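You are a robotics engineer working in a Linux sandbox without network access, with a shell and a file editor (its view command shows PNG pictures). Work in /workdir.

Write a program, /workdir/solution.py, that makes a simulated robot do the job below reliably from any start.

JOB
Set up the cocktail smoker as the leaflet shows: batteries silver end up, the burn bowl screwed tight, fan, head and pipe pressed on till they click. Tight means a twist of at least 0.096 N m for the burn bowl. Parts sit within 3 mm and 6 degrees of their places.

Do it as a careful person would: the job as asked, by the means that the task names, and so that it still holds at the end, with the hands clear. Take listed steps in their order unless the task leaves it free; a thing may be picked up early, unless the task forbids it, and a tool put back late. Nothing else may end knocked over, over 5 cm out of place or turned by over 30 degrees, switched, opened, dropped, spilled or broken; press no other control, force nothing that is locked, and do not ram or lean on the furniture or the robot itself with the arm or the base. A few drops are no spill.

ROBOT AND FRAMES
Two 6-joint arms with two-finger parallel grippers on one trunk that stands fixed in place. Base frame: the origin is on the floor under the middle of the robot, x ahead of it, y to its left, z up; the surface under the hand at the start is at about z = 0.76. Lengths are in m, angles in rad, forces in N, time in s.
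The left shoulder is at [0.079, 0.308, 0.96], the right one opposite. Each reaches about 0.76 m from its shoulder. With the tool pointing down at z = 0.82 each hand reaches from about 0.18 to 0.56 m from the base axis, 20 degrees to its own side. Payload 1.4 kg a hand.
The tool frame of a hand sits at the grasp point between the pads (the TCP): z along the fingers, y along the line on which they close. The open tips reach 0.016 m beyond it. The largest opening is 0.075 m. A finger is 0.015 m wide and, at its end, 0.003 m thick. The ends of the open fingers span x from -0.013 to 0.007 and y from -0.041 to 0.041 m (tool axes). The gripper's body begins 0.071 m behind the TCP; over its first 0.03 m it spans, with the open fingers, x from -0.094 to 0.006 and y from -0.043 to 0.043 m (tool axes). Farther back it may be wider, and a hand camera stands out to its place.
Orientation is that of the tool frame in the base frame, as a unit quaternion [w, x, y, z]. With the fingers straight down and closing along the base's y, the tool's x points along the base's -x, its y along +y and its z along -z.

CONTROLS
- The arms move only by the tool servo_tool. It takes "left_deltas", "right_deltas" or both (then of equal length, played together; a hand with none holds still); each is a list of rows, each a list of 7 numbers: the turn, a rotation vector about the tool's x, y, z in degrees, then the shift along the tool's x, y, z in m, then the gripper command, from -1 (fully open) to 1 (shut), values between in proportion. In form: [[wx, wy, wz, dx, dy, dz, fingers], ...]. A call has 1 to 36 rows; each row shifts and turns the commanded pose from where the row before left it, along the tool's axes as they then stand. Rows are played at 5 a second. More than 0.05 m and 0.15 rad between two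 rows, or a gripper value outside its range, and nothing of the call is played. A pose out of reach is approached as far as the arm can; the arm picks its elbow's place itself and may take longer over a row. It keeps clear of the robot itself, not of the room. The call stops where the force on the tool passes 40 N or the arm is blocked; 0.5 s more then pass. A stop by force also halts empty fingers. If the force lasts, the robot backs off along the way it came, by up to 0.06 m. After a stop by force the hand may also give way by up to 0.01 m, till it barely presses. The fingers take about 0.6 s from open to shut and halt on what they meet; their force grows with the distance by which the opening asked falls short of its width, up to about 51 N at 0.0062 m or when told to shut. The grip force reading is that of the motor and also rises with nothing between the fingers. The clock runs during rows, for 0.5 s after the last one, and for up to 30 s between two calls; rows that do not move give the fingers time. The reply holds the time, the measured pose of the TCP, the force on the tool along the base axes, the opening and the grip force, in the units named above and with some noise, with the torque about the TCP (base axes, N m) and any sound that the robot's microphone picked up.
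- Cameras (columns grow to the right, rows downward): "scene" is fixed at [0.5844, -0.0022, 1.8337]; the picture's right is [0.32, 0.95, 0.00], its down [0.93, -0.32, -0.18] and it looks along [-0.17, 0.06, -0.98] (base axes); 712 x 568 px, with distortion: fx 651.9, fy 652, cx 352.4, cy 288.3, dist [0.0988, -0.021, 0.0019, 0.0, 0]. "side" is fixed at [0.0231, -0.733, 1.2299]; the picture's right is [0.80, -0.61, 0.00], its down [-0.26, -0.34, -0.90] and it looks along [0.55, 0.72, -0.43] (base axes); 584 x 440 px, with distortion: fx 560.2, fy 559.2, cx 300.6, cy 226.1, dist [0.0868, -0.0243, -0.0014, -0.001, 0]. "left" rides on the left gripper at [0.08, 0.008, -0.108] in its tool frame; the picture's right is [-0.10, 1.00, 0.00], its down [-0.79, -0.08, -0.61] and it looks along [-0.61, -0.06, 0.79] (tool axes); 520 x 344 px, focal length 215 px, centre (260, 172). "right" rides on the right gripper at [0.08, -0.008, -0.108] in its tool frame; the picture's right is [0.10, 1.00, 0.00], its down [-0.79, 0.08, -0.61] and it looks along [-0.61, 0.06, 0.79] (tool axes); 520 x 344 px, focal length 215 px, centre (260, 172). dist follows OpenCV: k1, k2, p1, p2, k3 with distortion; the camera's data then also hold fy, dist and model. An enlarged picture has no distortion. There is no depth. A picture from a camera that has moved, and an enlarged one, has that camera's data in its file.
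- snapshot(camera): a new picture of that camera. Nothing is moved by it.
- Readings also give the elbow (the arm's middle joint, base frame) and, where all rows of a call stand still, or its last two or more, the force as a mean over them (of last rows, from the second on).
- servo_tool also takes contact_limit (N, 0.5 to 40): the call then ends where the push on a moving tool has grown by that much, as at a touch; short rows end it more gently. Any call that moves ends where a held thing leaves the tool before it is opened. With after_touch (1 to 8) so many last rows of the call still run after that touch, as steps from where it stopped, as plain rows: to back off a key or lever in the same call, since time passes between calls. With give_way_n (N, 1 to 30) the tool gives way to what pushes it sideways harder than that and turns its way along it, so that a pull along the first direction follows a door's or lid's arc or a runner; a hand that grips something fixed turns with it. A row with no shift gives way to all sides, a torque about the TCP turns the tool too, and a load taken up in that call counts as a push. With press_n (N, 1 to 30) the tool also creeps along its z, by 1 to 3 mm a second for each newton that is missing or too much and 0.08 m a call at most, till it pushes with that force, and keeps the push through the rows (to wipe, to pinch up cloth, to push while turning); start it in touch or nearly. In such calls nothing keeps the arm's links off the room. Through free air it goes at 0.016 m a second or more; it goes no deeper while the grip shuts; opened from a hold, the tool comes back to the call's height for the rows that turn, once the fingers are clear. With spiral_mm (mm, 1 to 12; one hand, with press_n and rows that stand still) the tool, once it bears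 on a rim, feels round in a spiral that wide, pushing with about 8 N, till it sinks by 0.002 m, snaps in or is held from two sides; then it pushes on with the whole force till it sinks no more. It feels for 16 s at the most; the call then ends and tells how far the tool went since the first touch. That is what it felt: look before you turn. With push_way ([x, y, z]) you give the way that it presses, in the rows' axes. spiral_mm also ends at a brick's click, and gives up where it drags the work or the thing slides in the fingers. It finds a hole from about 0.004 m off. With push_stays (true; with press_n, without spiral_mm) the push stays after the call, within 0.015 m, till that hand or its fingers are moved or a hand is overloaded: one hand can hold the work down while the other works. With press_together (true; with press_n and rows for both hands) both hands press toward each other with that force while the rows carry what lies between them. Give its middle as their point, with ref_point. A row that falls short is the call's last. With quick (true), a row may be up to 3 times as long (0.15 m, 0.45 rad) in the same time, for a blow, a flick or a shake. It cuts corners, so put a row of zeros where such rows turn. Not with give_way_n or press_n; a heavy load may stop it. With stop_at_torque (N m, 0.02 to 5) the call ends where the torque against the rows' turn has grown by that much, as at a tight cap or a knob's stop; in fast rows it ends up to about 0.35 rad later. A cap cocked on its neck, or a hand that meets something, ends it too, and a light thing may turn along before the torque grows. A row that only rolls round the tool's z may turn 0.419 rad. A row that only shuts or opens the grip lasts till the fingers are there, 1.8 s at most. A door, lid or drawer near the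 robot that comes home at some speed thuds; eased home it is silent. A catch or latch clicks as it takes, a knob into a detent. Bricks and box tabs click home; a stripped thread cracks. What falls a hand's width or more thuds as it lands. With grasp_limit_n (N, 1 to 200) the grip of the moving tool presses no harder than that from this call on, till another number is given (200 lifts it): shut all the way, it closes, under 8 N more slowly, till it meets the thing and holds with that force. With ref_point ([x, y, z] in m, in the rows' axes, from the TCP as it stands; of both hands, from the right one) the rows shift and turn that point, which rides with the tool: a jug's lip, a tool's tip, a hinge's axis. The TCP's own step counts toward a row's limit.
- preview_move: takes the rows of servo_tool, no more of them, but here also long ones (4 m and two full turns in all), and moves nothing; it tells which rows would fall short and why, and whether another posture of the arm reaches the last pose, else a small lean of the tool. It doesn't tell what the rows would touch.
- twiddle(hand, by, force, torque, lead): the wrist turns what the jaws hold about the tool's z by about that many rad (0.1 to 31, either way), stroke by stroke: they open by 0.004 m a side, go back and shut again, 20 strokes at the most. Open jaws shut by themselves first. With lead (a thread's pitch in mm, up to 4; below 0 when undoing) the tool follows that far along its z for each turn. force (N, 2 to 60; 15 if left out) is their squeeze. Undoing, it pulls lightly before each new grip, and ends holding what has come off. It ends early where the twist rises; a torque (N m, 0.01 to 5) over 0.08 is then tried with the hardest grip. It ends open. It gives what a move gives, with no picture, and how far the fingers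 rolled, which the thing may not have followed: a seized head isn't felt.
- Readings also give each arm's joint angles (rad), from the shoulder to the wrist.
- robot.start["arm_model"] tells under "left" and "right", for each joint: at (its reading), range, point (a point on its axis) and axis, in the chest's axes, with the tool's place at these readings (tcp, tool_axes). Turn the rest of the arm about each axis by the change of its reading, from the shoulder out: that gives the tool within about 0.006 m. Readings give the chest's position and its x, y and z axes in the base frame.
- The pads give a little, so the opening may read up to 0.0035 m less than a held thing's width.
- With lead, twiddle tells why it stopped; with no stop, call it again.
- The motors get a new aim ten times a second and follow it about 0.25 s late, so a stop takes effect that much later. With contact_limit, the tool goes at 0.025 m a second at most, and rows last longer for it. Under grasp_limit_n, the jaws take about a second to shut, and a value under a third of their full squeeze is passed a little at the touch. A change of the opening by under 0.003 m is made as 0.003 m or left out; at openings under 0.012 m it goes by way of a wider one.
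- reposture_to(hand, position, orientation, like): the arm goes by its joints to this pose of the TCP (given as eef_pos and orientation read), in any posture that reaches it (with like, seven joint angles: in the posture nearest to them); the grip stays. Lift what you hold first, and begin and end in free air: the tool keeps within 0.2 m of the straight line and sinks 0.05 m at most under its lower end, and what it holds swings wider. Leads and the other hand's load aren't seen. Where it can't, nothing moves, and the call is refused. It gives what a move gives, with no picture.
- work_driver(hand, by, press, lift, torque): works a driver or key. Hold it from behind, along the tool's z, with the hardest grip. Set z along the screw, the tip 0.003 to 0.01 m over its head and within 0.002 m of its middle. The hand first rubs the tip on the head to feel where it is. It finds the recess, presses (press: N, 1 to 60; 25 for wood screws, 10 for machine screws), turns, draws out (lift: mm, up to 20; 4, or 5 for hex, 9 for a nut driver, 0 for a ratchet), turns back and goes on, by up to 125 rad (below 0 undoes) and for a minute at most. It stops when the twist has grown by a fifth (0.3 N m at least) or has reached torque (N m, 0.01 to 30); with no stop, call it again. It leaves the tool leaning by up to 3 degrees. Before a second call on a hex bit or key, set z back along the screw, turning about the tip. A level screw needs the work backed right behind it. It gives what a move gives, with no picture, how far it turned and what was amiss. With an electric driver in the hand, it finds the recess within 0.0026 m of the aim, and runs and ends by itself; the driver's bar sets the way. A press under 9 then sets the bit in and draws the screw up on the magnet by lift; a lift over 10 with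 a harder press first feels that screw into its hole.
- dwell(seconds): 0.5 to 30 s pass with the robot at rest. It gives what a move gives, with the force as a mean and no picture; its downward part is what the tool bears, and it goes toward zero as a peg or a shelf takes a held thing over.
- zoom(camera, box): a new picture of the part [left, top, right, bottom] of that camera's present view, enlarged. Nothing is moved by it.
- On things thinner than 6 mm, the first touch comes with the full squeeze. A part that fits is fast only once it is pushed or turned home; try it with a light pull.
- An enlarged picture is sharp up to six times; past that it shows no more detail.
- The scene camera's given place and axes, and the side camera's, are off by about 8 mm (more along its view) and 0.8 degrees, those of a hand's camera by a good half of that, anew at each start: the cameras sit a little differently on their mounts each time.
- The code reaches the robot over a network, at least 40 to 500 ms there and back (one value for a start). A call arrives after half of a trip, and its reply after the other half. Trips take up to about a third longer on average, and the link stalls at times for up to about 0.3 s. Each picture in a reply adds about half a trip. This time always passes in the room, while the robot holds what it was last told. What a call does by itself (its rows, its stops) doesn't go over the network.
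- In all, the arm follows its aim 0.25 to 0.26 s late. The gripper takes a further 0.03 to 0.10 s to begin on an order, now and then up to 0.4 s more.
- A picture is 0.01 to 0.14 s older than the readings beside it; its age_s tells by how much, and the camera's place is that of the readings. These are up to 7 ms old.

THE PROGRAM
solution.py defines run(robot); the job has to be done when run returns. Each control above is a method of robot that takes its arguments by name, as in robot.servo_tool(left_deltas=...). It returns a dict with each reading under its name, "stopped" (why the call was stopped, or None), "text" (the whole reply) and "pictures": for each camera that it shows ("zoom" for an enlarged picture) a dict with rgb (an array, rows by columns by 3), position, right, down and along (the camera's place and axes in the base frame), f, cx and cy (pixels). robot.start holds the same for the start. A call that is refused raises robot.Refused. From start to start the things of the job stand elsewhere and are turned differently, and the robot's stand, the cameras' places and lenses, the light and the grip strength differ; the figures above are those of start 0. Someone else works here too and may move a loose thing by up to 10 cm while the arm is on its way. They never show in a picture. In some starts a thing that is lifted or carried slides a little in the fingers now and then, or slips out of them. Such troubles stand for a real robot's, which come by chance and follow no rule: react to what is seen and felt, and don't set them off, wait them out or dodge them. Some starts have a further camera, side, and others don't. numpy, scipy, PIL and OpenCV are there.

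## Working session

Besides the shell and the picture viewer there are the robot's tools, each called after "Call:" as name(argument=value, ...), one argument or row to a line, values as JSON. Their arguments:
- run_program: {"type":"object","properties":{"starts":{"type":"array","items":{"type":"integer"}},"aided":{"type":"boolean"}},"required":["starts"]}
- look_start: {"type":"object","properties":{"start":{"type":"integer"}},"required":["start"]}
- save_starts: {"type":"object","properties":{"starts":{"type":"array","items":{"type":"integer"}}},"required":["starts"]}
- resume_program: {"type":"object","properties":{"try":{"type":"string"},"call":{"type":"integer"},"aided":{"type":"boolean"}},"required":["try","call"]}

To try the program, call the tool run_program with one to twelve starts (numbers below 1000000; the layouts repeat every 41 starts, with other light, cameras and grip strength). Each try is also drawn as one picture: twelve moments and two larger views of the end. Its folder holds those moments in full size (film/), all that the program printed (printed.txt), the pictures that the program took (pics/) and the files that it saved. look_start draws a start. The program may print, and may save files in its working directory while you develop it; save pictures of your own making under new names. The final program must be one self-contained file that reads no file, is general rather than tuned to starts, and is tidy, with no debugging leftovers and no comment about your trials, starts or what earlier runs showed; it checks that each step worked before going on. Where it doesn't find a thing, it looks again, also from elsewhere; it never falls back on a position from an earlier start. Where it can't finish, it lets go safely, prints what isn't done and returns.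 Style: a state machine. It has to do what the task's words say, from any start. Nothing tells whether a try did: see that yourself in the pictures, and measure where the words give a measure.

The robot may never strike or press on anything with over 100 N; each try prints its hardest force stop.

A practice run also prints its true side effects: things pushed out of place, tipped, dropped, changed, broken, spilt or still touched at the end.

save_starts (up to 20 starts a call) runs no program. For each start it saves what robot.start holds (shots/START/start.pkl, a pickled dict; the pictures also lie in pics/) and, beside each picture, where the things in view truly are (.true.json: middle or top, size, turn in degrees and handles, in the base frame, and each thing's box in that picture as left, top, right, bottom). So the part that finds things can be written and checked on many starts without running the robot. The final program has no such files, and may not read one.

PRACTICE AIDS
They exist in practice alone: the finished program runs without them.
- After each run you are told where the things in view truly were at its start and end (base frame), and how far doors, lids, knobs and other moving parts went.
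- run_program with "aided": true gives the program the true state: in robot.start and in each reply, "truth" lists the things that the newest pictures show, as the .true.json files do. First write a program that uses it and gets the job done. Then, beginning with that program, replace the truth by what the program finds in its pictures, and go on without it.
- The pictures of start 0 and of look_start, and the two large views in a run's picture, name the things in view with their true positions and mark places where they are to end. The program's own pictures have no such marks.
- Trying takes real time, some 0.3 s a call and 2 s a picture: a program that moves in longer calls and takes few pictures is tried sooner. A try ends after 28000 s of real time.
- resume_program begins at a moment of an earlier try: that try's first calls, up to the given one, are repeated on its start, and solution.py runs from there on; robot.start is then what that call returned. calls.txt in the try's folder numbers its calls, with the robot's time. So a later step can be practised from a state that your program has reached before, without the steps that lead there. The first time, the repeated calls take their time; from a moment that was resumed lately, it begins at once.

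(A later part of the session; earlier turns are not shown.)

View /workdir/tmp/a.png

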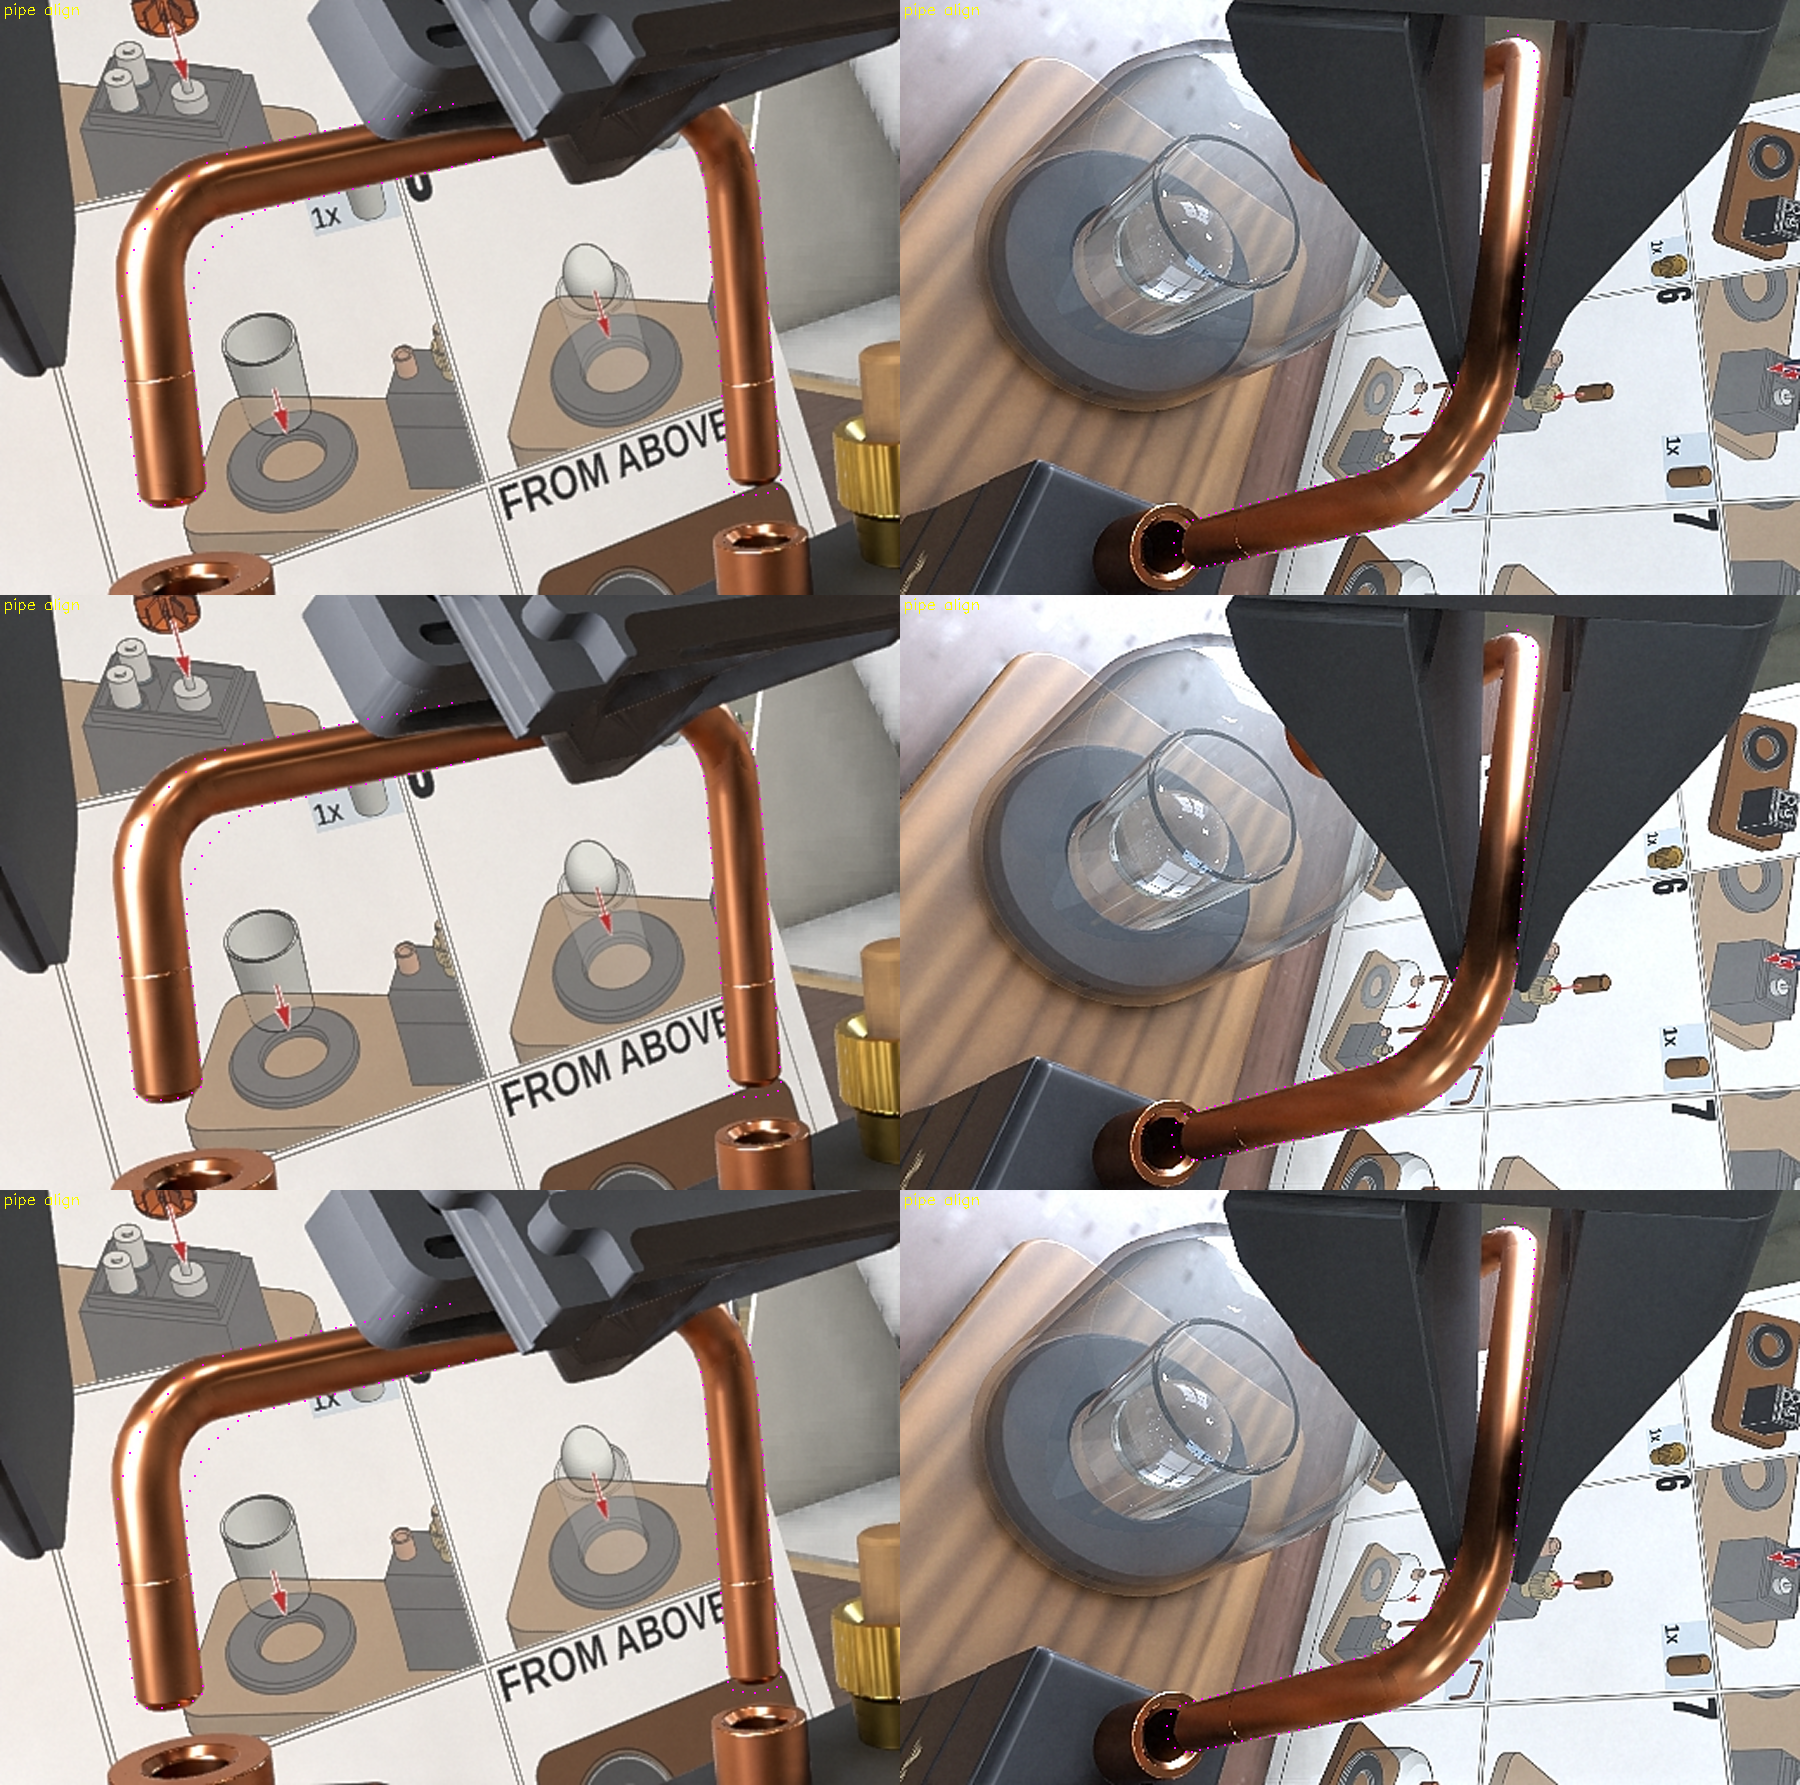

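```bash
cd /workdir && cat src/match.py; sed -n 1,107p src/things.py; sed -n 134,242p src/things.py
```

```text
# ---------------------------------------------------------------- fitting edge models to pictures

Trace = namedtuple("Trace", "pixels normals slopes tints scale")
Fit = namedtuple("Fit", "pose cov support count misfit")


def camera_pose(picture):
    u, _, vt = np.linalg.svd(np.c_[picture["right"], picture["down"], picture["along"]])
    return pose(u @ vt, picture["position"])


class View:
    """A picture without distortion, the pose of its camera, and the shapes known to block it."""

    def __init__(self, picture, camera):
        self.rgb = picture["rgb"].astype(np.float32)
        self.f, self.centre = picture["f"], np.array([picture["cx"], picture["cy"]]) - 0.5
        self.size = np.array(self.rgb.shape[1::-1])
        self.camera, self.blockers, self.maps = camera, [], {}

    @property
    def eye(self):
        return self.camera[:3, 3]

    def matte(self):
        """The same view with all brightness evened out, in which a glossy thing shows by its colour."""
        view, level = copy(self), np.log(self.rgb + 25)
        view.rgb, view.maps = 110 * np.exp(2 * (level - level.mean(2, keepdims=True))) - 25, {}
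        return view

    def project(self, points):
        c = apply(inv(self.camera), points)
        return self.centre + self.f * c[..., :2] / np.maximum(c[..., 2:], 1e-3)

    def ray(self, pixel):
        return unit(self.camera[:3, :3] @ [*(pixel - self.centre) / self.f, 1])

    def inside(self, pixels, border=2):
        return ((pixels >= border) & (pixels <= self.size - 1 - border)).all(-1)

    def colours(self, pixels):
        flat = np.asarray(pixels, np.float32).reshape(len(pixels), -1, 2)
        got = cv2.remap(self.rgb, flat, None, cv2.INTER_LINEAR, borderMode=cv2.BORDER_REPLICATE)
        return got.reshape(*np.shape(pixels)[:-1], 3)

    def trace(self, shape, T, border=2, blocked=True):
        """Pixels and picture normals of the shape's visible edges, and how a twist of T shifts them."""
        points, normals, shows, tints = shape.outline(apply(inv(T), self.eye))
        C = inv(self.camera) @ T
        c = apply(C, points)
        pixels = self.centre + self.f * c[:, :2] / np.maximum(c[:, 2:], 1e-3)
        shows &= (c[:, 2] > 0.02) & self.inside(pixels, border)
        for blocker, B in self.blockers if blocked else ():
            if blocker not in shape.members:
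                shows[shows] = ~blocker.hides(apply(inv(B), self.eye), apply(inv(B) @ T, points[shows]), 0.3 * MM)
        points, normals, scale = points[shows], normals[shows], self.f / c[shows, 2]
        across = (normals @ C[:3, :3].T)[:, :2]
        slopes = np.c_[np.cross(points, normals), normals] * (scale / np.linalg.norm(across, axis=1))[:, None]
        return Trace(pixels[shows], unit(across), slopes, tints[shows], scale)

    def share(self, shape, T):
        """How much of the shape's outline is in the picture and not blocked."""
        return len(self.trace(shape, T).pixels) / (1 + len(self.trace(shape, T, -1000, blocked=False).pixels))

    def edges_near(self, trace, reach):
        """For each traced point, the offsets along its normal of the four best colour steps, and their weights."""
        steps = np.arange(-reach - 3, reach + 4)
        along = np.c_[-trace.normals[:, 1], trace.normals[:, 0]]
        line = trace.pixels[:, None] + steps[:, None] * trace.normals[:, None]
        colour = np.mean([self.colours(line + k * along[:, None]) for k in (-2, -1, 0, 1, 2)], 0)
        slope = ndimage.gaussian_filter1d(colour, 1.0, 1, order=1)
        contrast = slope / (ndimage.gaussian_filter1d(colour, 2.0, 1) + 25)
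        size, weight = np.linalg.norm(slope, axis=2), np.linalg.norm(contrast, axis=2)
        weight = weight ** 2 / (weight ** 2 + 0.04 ** 2) * (0.5 + 0.5 * weight / (weight + 0.15))
        weight *= np.where(dots(contrast, trace.tints[:, None]) > 0, 0.15, 1.0)
        a, b, c = size[:, 2:-4], size[:, 3:-3], size[:, 4:-2]
        weight = np.where((b > a) & (b >= c) & self.inside(line[:, 3:-3]), weight[:, 3:-3], 0)
        offset = steps[3:-3] + np.clip(0.5 * (a - c) / np.minimum(a - 2 * b + c, -1e-6), -0.5, 0.5)
        best = np.argsort(-weight, 1)[:, :4]
        return np.take_along_axis(offset, best, 1), np.take_along_axis(weight, best, 1)

    def responses(self, tint, shrink):
        """How well each place of the shrunk picture suits an edge of this tint, for each of 16 directions."""
        if (tint, shrink) not in self.maps:
            small = cv2.resize(self.rgb, None, fx=1 / shrink, fy=1 / shrink, interpolation=cv2.INTER_AREA)
            small = np.log(cv2.GaussianBlur(small, (0, 0), 0.7) + 25)
            gx, gy = (cv2.Sobel(small, cv2.CV_32F, *d) / 8 for d in ((1, 0), (0, 1)))
            if any(tint):
                gx, gy = (-(g @ np.float32(unit(tint)))[..., None] for g in (gx, gy))
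            total = (gx ** 2 + gy ** 2).sum(2)
            strength, maps = np.sqrt(total) / (np.sqrt(total) + 0.04), []
            for a in np.arange(16) * np.pi / 8:
                g = np.float32(np.cos(a)) * gx + np.float32(np.sin(a)) * gy
                power = ((np.maximum(g, 0) if any(tint) else g) ** 2).sum(2)
                fit = cv2.dilate((power / (total + 1e-9)) ** 3 * strength, np.ones((3, 3), np.uint8))
                maps.append(np.uint8(255 * cv2.GaussianBlur(fit, (0, 0), 1.0)))
            self.maps[tint, shrink] = np.array(maps)
        return self.maps[tint, shrink]


def sweep(view, shape, poses, reach, grain, best=4, grounded=None):
    """The best few distinct poses among those given, each slid by up to reach across the picture in steps of grain.

    They swing round the camera; or, given a function that sets a pose on its ground or refuses it, they slide level.
    """
    found, level = [], grounded is not None
    if not poses:
        return found
    scale = view.f / max(np.median([apply(inv(view.camera), T[:3, 3])[2] for T in poses]), 0.05)
    shrink = max(int(round(grain * scale)), 1)
    n = int(reach * scale / shrink) + 1
    for T in poses:
        trace = view.trace(shape, T, -n * shrink, blocked=len(poses) < 30)
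        if len(trace.pixels) < 12:
            continue
        cells = np.round((trace.pixels + 0.5) / shrink - 0.5).astype(int)
        bins = np.round(np.arctan2(trace.normals[:, 1], trace.normals[:, 0]) * 8 / np.pi).astype(int) % 16
        score = np.zeros((2 * n + 1, 2 * n + 1), np.int32)
        for (u, v), b, tint in zip(cells.tolist(), bins, trace.tints.tolist()):
            top, left = max(n - v, 0), max(n - u, 0)
            part = view.responses(tuple(tint), shrink)[b, v - n + top:max(v + n + 1, 0), u - n + left:max(u + n + 1, 0)]
            score[top:top + part.shape[0], left:left + part.shape[1]] += part
        middle = apply(T, shape.middle)
        pixel = view.project(middle) if level else trace.pixels.mean(0)
        for _ in range(2):
            v, u = np.unravel_index(score.argmax(), score.shape)
            ray = view.ray(pixel + shrink * np.array([u - n, v - n]))
            if not level:
                found.append((score[v, u] / len(bins), turned(T, rot(np.cross(view.ray(pixel), ray)), view.eye)))
            elif ray[2] < -0.05:
                found.append((score[v, u] / len(bins), moved(T, view.eye + ray * (middle - view.eye)[2] / ray[2] - middle)))
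            score[max(v - 4, 0):v + 5, max(u - 4, 0):u + 5] = 0
    tried, kept = [], []
    for _, T in sorted(found, key=lambda x: -x[0]):
        if len(kept) < best and all(gap(T, K)[0] > 3 * grain or gap(T, K)[1] > 0.2 for K in tried):
            S = grounded(T) if level else T
            if S is not None:
                tried.append(T)
                kept.append(S)
    return kept


def refine(views, shape, T, cov, reach, prior=None, rounds=3):
    """Pulls the pose T onto the edges in the views, within reach, under a prior pose of covariance cov."""
    prior, stiffness = T if prior is None else prior, np.linalg.inv(cov)
    for k in range(rounds):
        found = []
        for view in views:
            trace = view.trace(shape, T)
            if len(trace.pixels):
                span = max(reach * np.median(trace.scale) / 2 ** k, 3.0)
                offset, weight = view.edges_near(trace, int(min(span * 1.3, 45)) + 1)
                found.append((trace.slopes, offset, weight, np.full((len(offset), 1), span / 2)))
        if sum(len(f[0]) for f in found) < 12:
            return Fit(T, cov, 0.0, 0, 0.0)
        slopes, offsets, weights, widths = map(np.concatenate, zip(*found))
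        drift, x = untwist(inv(prior) @ T), np.zeros(6)
        for step in range(12):
            width = np.maximum(widths * 0.85 ** step, 0.8)
            likely = weights * np.exp(-0.5 * ((offsets - (slopes @ x)[:, None]) / width) ** 2)
            share = likely / (likely.sum(1, keepdims=True) + 0.08) / (2 * width) ** 2
            info = slopes.T @ (slopes * share.sum(1, keepdims=True))
            x = np.linalg.solve(info + stiffness, slopes.T @ (share * offsets).sum(1) - stiffness @ drift)
        T = T @ twist(x)
    support = (np.minimum(weights * 2, 1) * np.exp(-0.5 * ((offsets - (slopes @ x)[:, None]) / 1.2) ** 2)).max(1)
    drift = untwist(inv(prior) @ T)
    return Fit(T, np.linalg.inv(info + stiffness), support.mean(), len(support), np.sqrt(drift @ stiffness @ drift))


def best_fit(fits):
    return max(fits, key=lambda fit: fit.support, default=Fit(np.eye(4), np.eye(6), 0.0, 0, 0.0))


def mosaic(tiles):
    """One picture from enlarged parts of the same camera's view."""
    f = np.mean([tile["f"] for tile in tiles])
    spans = np.array([[(np.array(corner) - [t["cx"], t["cy"]]) * f / t["f"] for corner in ((0, 0), t["rgb"].shape[1::-1])]
                      for t in tiles])
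    centre = -spans[:, 0].min(0)
    size = tuple(int(v) for v in spans[:, 1].max(0) + centre)
    rgb = np.zeros((size[1], size[0], 3), np.uint8)
    for tile, span in zip(tiles, spans):
        k = f / tile["f"]
        warp = np.c_[k * np.eye(2), span[0] + centre + (k - 1) / 2]
        cv2.warpAffine(tile["rgb"], warp, size, rgb, cv2.INTER_LINEAR, cv2.BORDER_TRANSPARENT)
    return {"rgb": rgb, "f": f, "cx": centre[0], "cy": centre[1]}


# ---------------------------------------------------------------- the things; origins lie in the middle of the foot

UNIT_X, UNIT_TOP, RING_X, DECK, MOTOR_X, MOTOR_TOP = 82, 73.7, -62, 18.6, 94, 80.5
CELL_X, CELL_Y, SOCKET_X, STUD_X, LID = 62.6, 10.2, -24.5, 18, 29.3
RACK_TOP, LEG_X, BAR_Z, SHORT_LEG = 14, 61, 78, 34


def board_shape():
    s = Shape()
    s.plate(135, 72, 18, DECK, 3, (30, 16, 4))
    s.rim(oblong(38.1, 27.2, 2.5, (18, 13, 0)), (UNIT_X, 0, DECK), (0, 90), "both", GREY)
    s.uprights(UNIT_X, 38.1, 27.2, np.linspace(DECK + 3, UNIT_TOP - 3, 16), GREY, 2)
    s.prism(corners((-37.6, 37.6), (-26.8, 26.8), [0]), (UNIT_X, 0), 0, UNIT_TOP - 0.4)
    for r, out, count in ((51.1, 0, 60), (25.5, 180, 40)):
        s.rim(circle(r, count), (RING_X, 0, DECK), (out, 90), "both", GREY)
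        s.rim(circle(r, count), (RING_X, 0, 25.1), (out, 90), "outline", GREY, 3.5)
    return s


def works_shape():
    """What shows of the motor unit's top until the head is on."""
    s = Shape()
    s.rim(oblong(38.1, 27.2, 2.5, (18, 13, 0)), (UNIT_X, 0, UNIT_TOP), (0, 90), "outline", GREY, 2)
    s.rim(oblong(31.8, 20.2, 1, (18, 13, 0)), (UNIT_X, 0, 79.5), (20, 90), "outline", GREY)
    for xs, ys in (((-33, 33), (19.5, 22)), ((-33, 33), (-22, -19.5)), ((30.5, 33), (-22, 22)), ((-33, -30.5), (-22, 22))):
        s.prism(corners(xs, ys, [0]), (UNIT_X, 0), 70, 78.8)
    s.rim(circle(9.1, 28), (MOTOR_X, 0, MOTOR_TOP), (0, 90), "any")
    s.lathe(MOTOR_X, 2.47, np.linspace(82, 89, 5))
    s.prism(circle(2.5, 8)[0], (MOTOR_X, 0), 70, 90.5)
    for y in (CELL_Y, -CELL_Y):
        s.rim(circle(9.6, 20), (CELL_X, y, 76.4), (0, 90), "any", (1, 1, 1))
    return s


def rack_shape():
    s = Shape()
    s.plate(79.3, 25.6, 8, RACK_TOP, 1.7, (24, 8, 2))
    s.socket(-52, 11.8, RACK_TOP, 27.6)
    s.socket(0, 11.8, RACK_TOP, 27.6)
    return s


def stand_shape():
    """The pipe's holder, in the pipe's axes."""
    s = Shape()
    s.plate(86, 28, 8, RACK_TOP, 1.7, (24, 8, 2))
    s.socket(60.3, 9.8, RACK_TOP, 34)
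    s.socket(-60.3, 9.8, RACK_TOP, 62)
    return s


def battery_shape():
    s = Shape()
    s.lathe(0, 7.1, np.linspace(2, 32, 18), BLUE)
    s.lathe(0, 7.1, np.linspace(34.5, 47, 8))
    s.rim(circle(7.1, 24), (0, 0, 33.4), (-5, 5), "both", WARM)
    s.rim(circle(7.1, 24), (0, 0, 48.2), (0, 90), "any", fillet=0.1)
    s.rim(circle(7.1, 24), (0, 0, 0), (0, -90), "outline", BLUE, 0.3)
    s.rim(circle(2.4, 10), (0, 0, 50.1), (0, 90), "outline", fillet=0.3)
    s.prism(circle(7.1, 16)[0], (0, 0), 0, 48.2)
    return s


def pellet_shape():
    s = Shape()
    s.lathe(0, 7.55, np.linspace(2, 28, 16))
    s.rim(circle(7.55, 28), (0, 0, 29.7), (0, 90), "outline", fillet=1.3)
    s.rim(circle(7.55, 28), (0, 0, 0), (0, -90), "outline", fillet=1.3)
    s.prism(circle(7.2, 16)[0], (0, 0), 0.5, 29.5)
    return s


def fan_shape():
    s = Shape()
    s.rim(circle(16, 44), (0, 0, 0), (0, -90), "outline", WARM, 0.3)
    s.rim(circle(16, 44), (0, 0, 2), (0, 90), "outline", WARM, 0.3)
    s.rim(circle(5, 22), (0, 0, 13.8), (0, 90), "outline", LIGHT, 0.5)
    s.prism(circle(16, 20)[0], (0, 0), 0, 2)
    s.prism(circle(4.7, 10)[0], (0, 0), 0, 13.5)
    turns = np.array([rz(k * np.pi / 5) for k in range(10)])

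    def all_round(points):
        return np.vstack([np.broadcast_to(points, (4, 3)) @ R.T for R in turns])

    for side in (1, -1):
        top, end = corners(np.linspace(7.5, 15, 4), [0.69 * side], [12.8]), corners([16.1], [0.69 * side], (3.5, 6, 9, 11.5))
        s.crease(all_round(top), all_round([0, side, 0]), UP, "any", LIGHT)
        s.crease(all_round(end), all_round([1, 0, 0]), all_round([0, side, 0]), "outline")
    for R in turns:
        s.prism(corners((0, 16.1), (-0.69, 0.69), [0]) @ R.T, (0, 0), 0, 12.8)
    return s


def head_shape():
    s = Shape()
    s.rim(oblong(38, 27, 1, (20, 14, 0)), (0, 0, 0), (0, -90), "outline", GREY)
    s.uprights(0, 38, 27, np.linspace(2, 23, 8), GREY)
    s.rim(oblong(36.9, 26.1, 3, (20, 14, 0)), (0, 0, LID), (0, 90), "outline", GREY, 3.3)
    s.solid(np.vstack([corners((-38, 38), (-27, 27), (0, 24)), corners((-34, 34), (-23, 23), [LID - 0.3])]))
    s.boss(SOCKET_X, 9, LID, 44.8, WARM)
    s.lathe(STUD_X, 4.8, np.linspace(LID + 1, 35.5, 4), GOLD)
    s.rim(circle(4.05, 16), (STUD_X, 0, 38.1), (30, 90), "outline", GOLD)
    s.rim(circle(4.8, 16), (STUD_X, 0, LID), (0, 90), "both", GOLD)
    s.prism(circle(4.2, 12)[0], (STUD_X, 0), LID, 38.1)
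    return s
def glass_shape():
    s = Shape()
    s.rim(circle(29.1, 48), (0, 0, 64), (0, 90), "any", SHADE)
    s.rim(circle(27, 48), (0, 0, 64), (180, 90), "any", SHADE)
    s.lathe(0, np.linspace(25.6, 28.9, 16), np.linspace(3, 61, 16), slope=-0.058)
    s.rim(circle(25.4, 30), (0, 0, 0), (-4, -90), "outline")
    s.solid(np.vstack([circle(25.4, 16)[0], circle(29.1, 16)[0] + 64 * UP]), clear=True)
    return s


def ice_shape():
    s = Shape()
    s.ball(20 * UP, 20, 48)
    return s


def mould_shape():
    s = Shape()
    s.rim(circle(22, 40), (0, 0, 9.8), (0, 90), "outline", BLUE)
    s.rim(circle(22, 40), (0, 0, 9.8), (0, 90), "both")
    s.rim(circle(22, 40), (0, 0, 0), (0, -90), "outline", BLUE)
    s.lathe(0, 22, np.linspace(1, 9, 4), BLUE)
    s.prism(circle(22, 20)[0], (0, 0), 0, 9.8)
    return s


def dome_shape():
    s = Shape()
    a = np.linspace(0.08, 1.25, 12)
    r, z = 54.8 * np.cos(a), 65.5 + 47 * np.sin(a)
    s.lathe(0, 54.8, np.linspace(3, 65, 14))
    s.lathe(0, r, z, slope=np.arctan2(54.8 * np.sin(a), 47 * np.cos(a)))
    s.rim(circle(54.8, 40), (0, 0, 0), (0, -90), "outline")
    s.boss(0, 12, 110, 130, WARM)
    s.rim(circle(7.2, 20), (0, 0, 130), (135, 90), "any")
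    s.solid(np.vstack([circle(55, 16)[0]] + [circle(u, 16)[0] + v * UP for u, v in zip(r[::3], z[::3])]), clear=True)
    return s


def leaflet_shape():
    """Only its bulk, in the board's axes: it stands behind the board like a tent."""
    s = Shape()
    s.solid(np.vstack([corners((-222, 224), (92, 250), [0]), corners((-222, 224), (155, 190), [295])]))
    return s


def fixtures_shape():
    """Bulk of the robot's base plate and of what stands to the right of the table, in the base frame."""
    s = Shape()
    for block in (((-200, 190), (-480, 480), (0, 855)), ((-500, 350), (-900, -470), (0, 930)),
                  ((350, 1200), (-900, -540), (0, 930)), ((580, 1200), (-900, -480), (0, 1060))):
        s.solid(corners(*block), clear=True)
    return s


def finger_shape(width):
    """The outlines of both fingers as the hand's own camera sees them, in tool axes."""
    s = Shape()
    outer = np.array([[6, 1.61, 14.8], [6.45, 6.22, -12.75], [6.9, 8.6, -19.6], [7.45, 17.9, -42.6]])
    inner = np.array([[-8.1, 0, 14.8], [-17.5, 0, 4.7], [-29, 0, -12.6], [-59.2, 2.8, -42.6]])
    for side in (1, -1):
        for line, out in ((outer, side), (inner, -side)):
            line = (line + [0, width / 2, 0]) * [1, side, 1]
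            for a, b in zip(line, line[1:]):
                s.wire(np.linspace(a, b, 10)[1:-1], b - a, [0, out, 0])
        s.wire(corners([4.5], side * (width / 2 + np.array([0.4, 0.8, 1.2])), [15.8]), [0, 1, 0], [0.5, 0, 1])
    return s


def hand_blocks(width):
    """Corners of the blocks that make up a gripper opened to width: fingers, body, motor, camera and its stalk."""
    sections = [corners((back, 6.5), (0, thick), [z]) for z, back, thick in
                ((16, -6, 2), (5, -17, 3.5), (-13, -29, 6.3), (-43, -59, 18), (-66, -90, 30))]
    blocks = [(np.stack([a, b], 1).reshape(8, 3) + [0, width / 2, 0]) * [1, side, 1]
              for side in (1, -1) for a, b in zip(sections, sections[1:])]
    return blocks + [corners((-94, 8), (-48, 48), (-66, -104)), corners((-90, -8), (-38, 38), (-104, -205)),
                     corners((76, 106), (-24, 24), (-102, -136)), corners((-10, 80), (-12, 12), (-112, -132))]


@lru_cache(None)
def hand_shape(width):
    s = Shape()
    for block in hand_blocks(width):
        s.solid(block)
    return s


def lying(radius, length, taper=0.0):
    return shift(0, 0, radius) @ pose(ry(np.pi / 2 - taper)) @ shift(0, 0, -length / 2)


def capsized(height):
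    return shift(0, 0, height) @ pose(ry(np.pi))


UPRIGHT = np.eye(4)
SHAPES = {"board": Shape.joined([(board_shape(), UPRIGHT), (works_shape(), UPRIGHT)]), "rack": rack_shape(),
          "stand": stand_shape(), "first battery": battery_shape(), "second battery": battery_shape(),
          "pellet": pellet_shape(), "fan": fan_shape(), "head": head_shape(), "bowl": bowl_shape(), "pipe": pipe_shape(),
          "glass": glass_shape(), "ice": ice_shape(), "mould": mould_shape(), "dome": dome_shape(),
          "leaflet": leaflet_shape(), "fixtures": fixtures_shape()}
HEADED_BOARD = Shape.joined([(SHAPES["board"], UPRIGHT), (SHAPES["head"], shift(UNIT_X, 0, UNIT_TOP))])
HOLDERS = {"rack": {"first battery": shift(-52, 0, RACK_TOP), "second battery": shift(0, 0, RACK_TOP),
                    "pellet": shift(52, 0, RACK_TOP)},
           "stand": {"pipe": shift(0, 0, RACK_TOP)}, "mould": {"ice": shift(0, 0, 3)}}
TUMBLED = {"first battery": [lying(7.1, 50)], "second battery": [lying(7.1, 50)], "pellet": [lying(7.55, 30)],
           "fan": [capsized(13.8), lying(16, 13)], "bowl": [capsized(26.1), lying(13.45, 26)],
           "glass": [lying(27.2, 64, 0.058)],
           "pipe": [shift(0, 40 * way, 4.95) @ pose(rx(way * np.pi / 2)) for way in (1, -1)]}
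```

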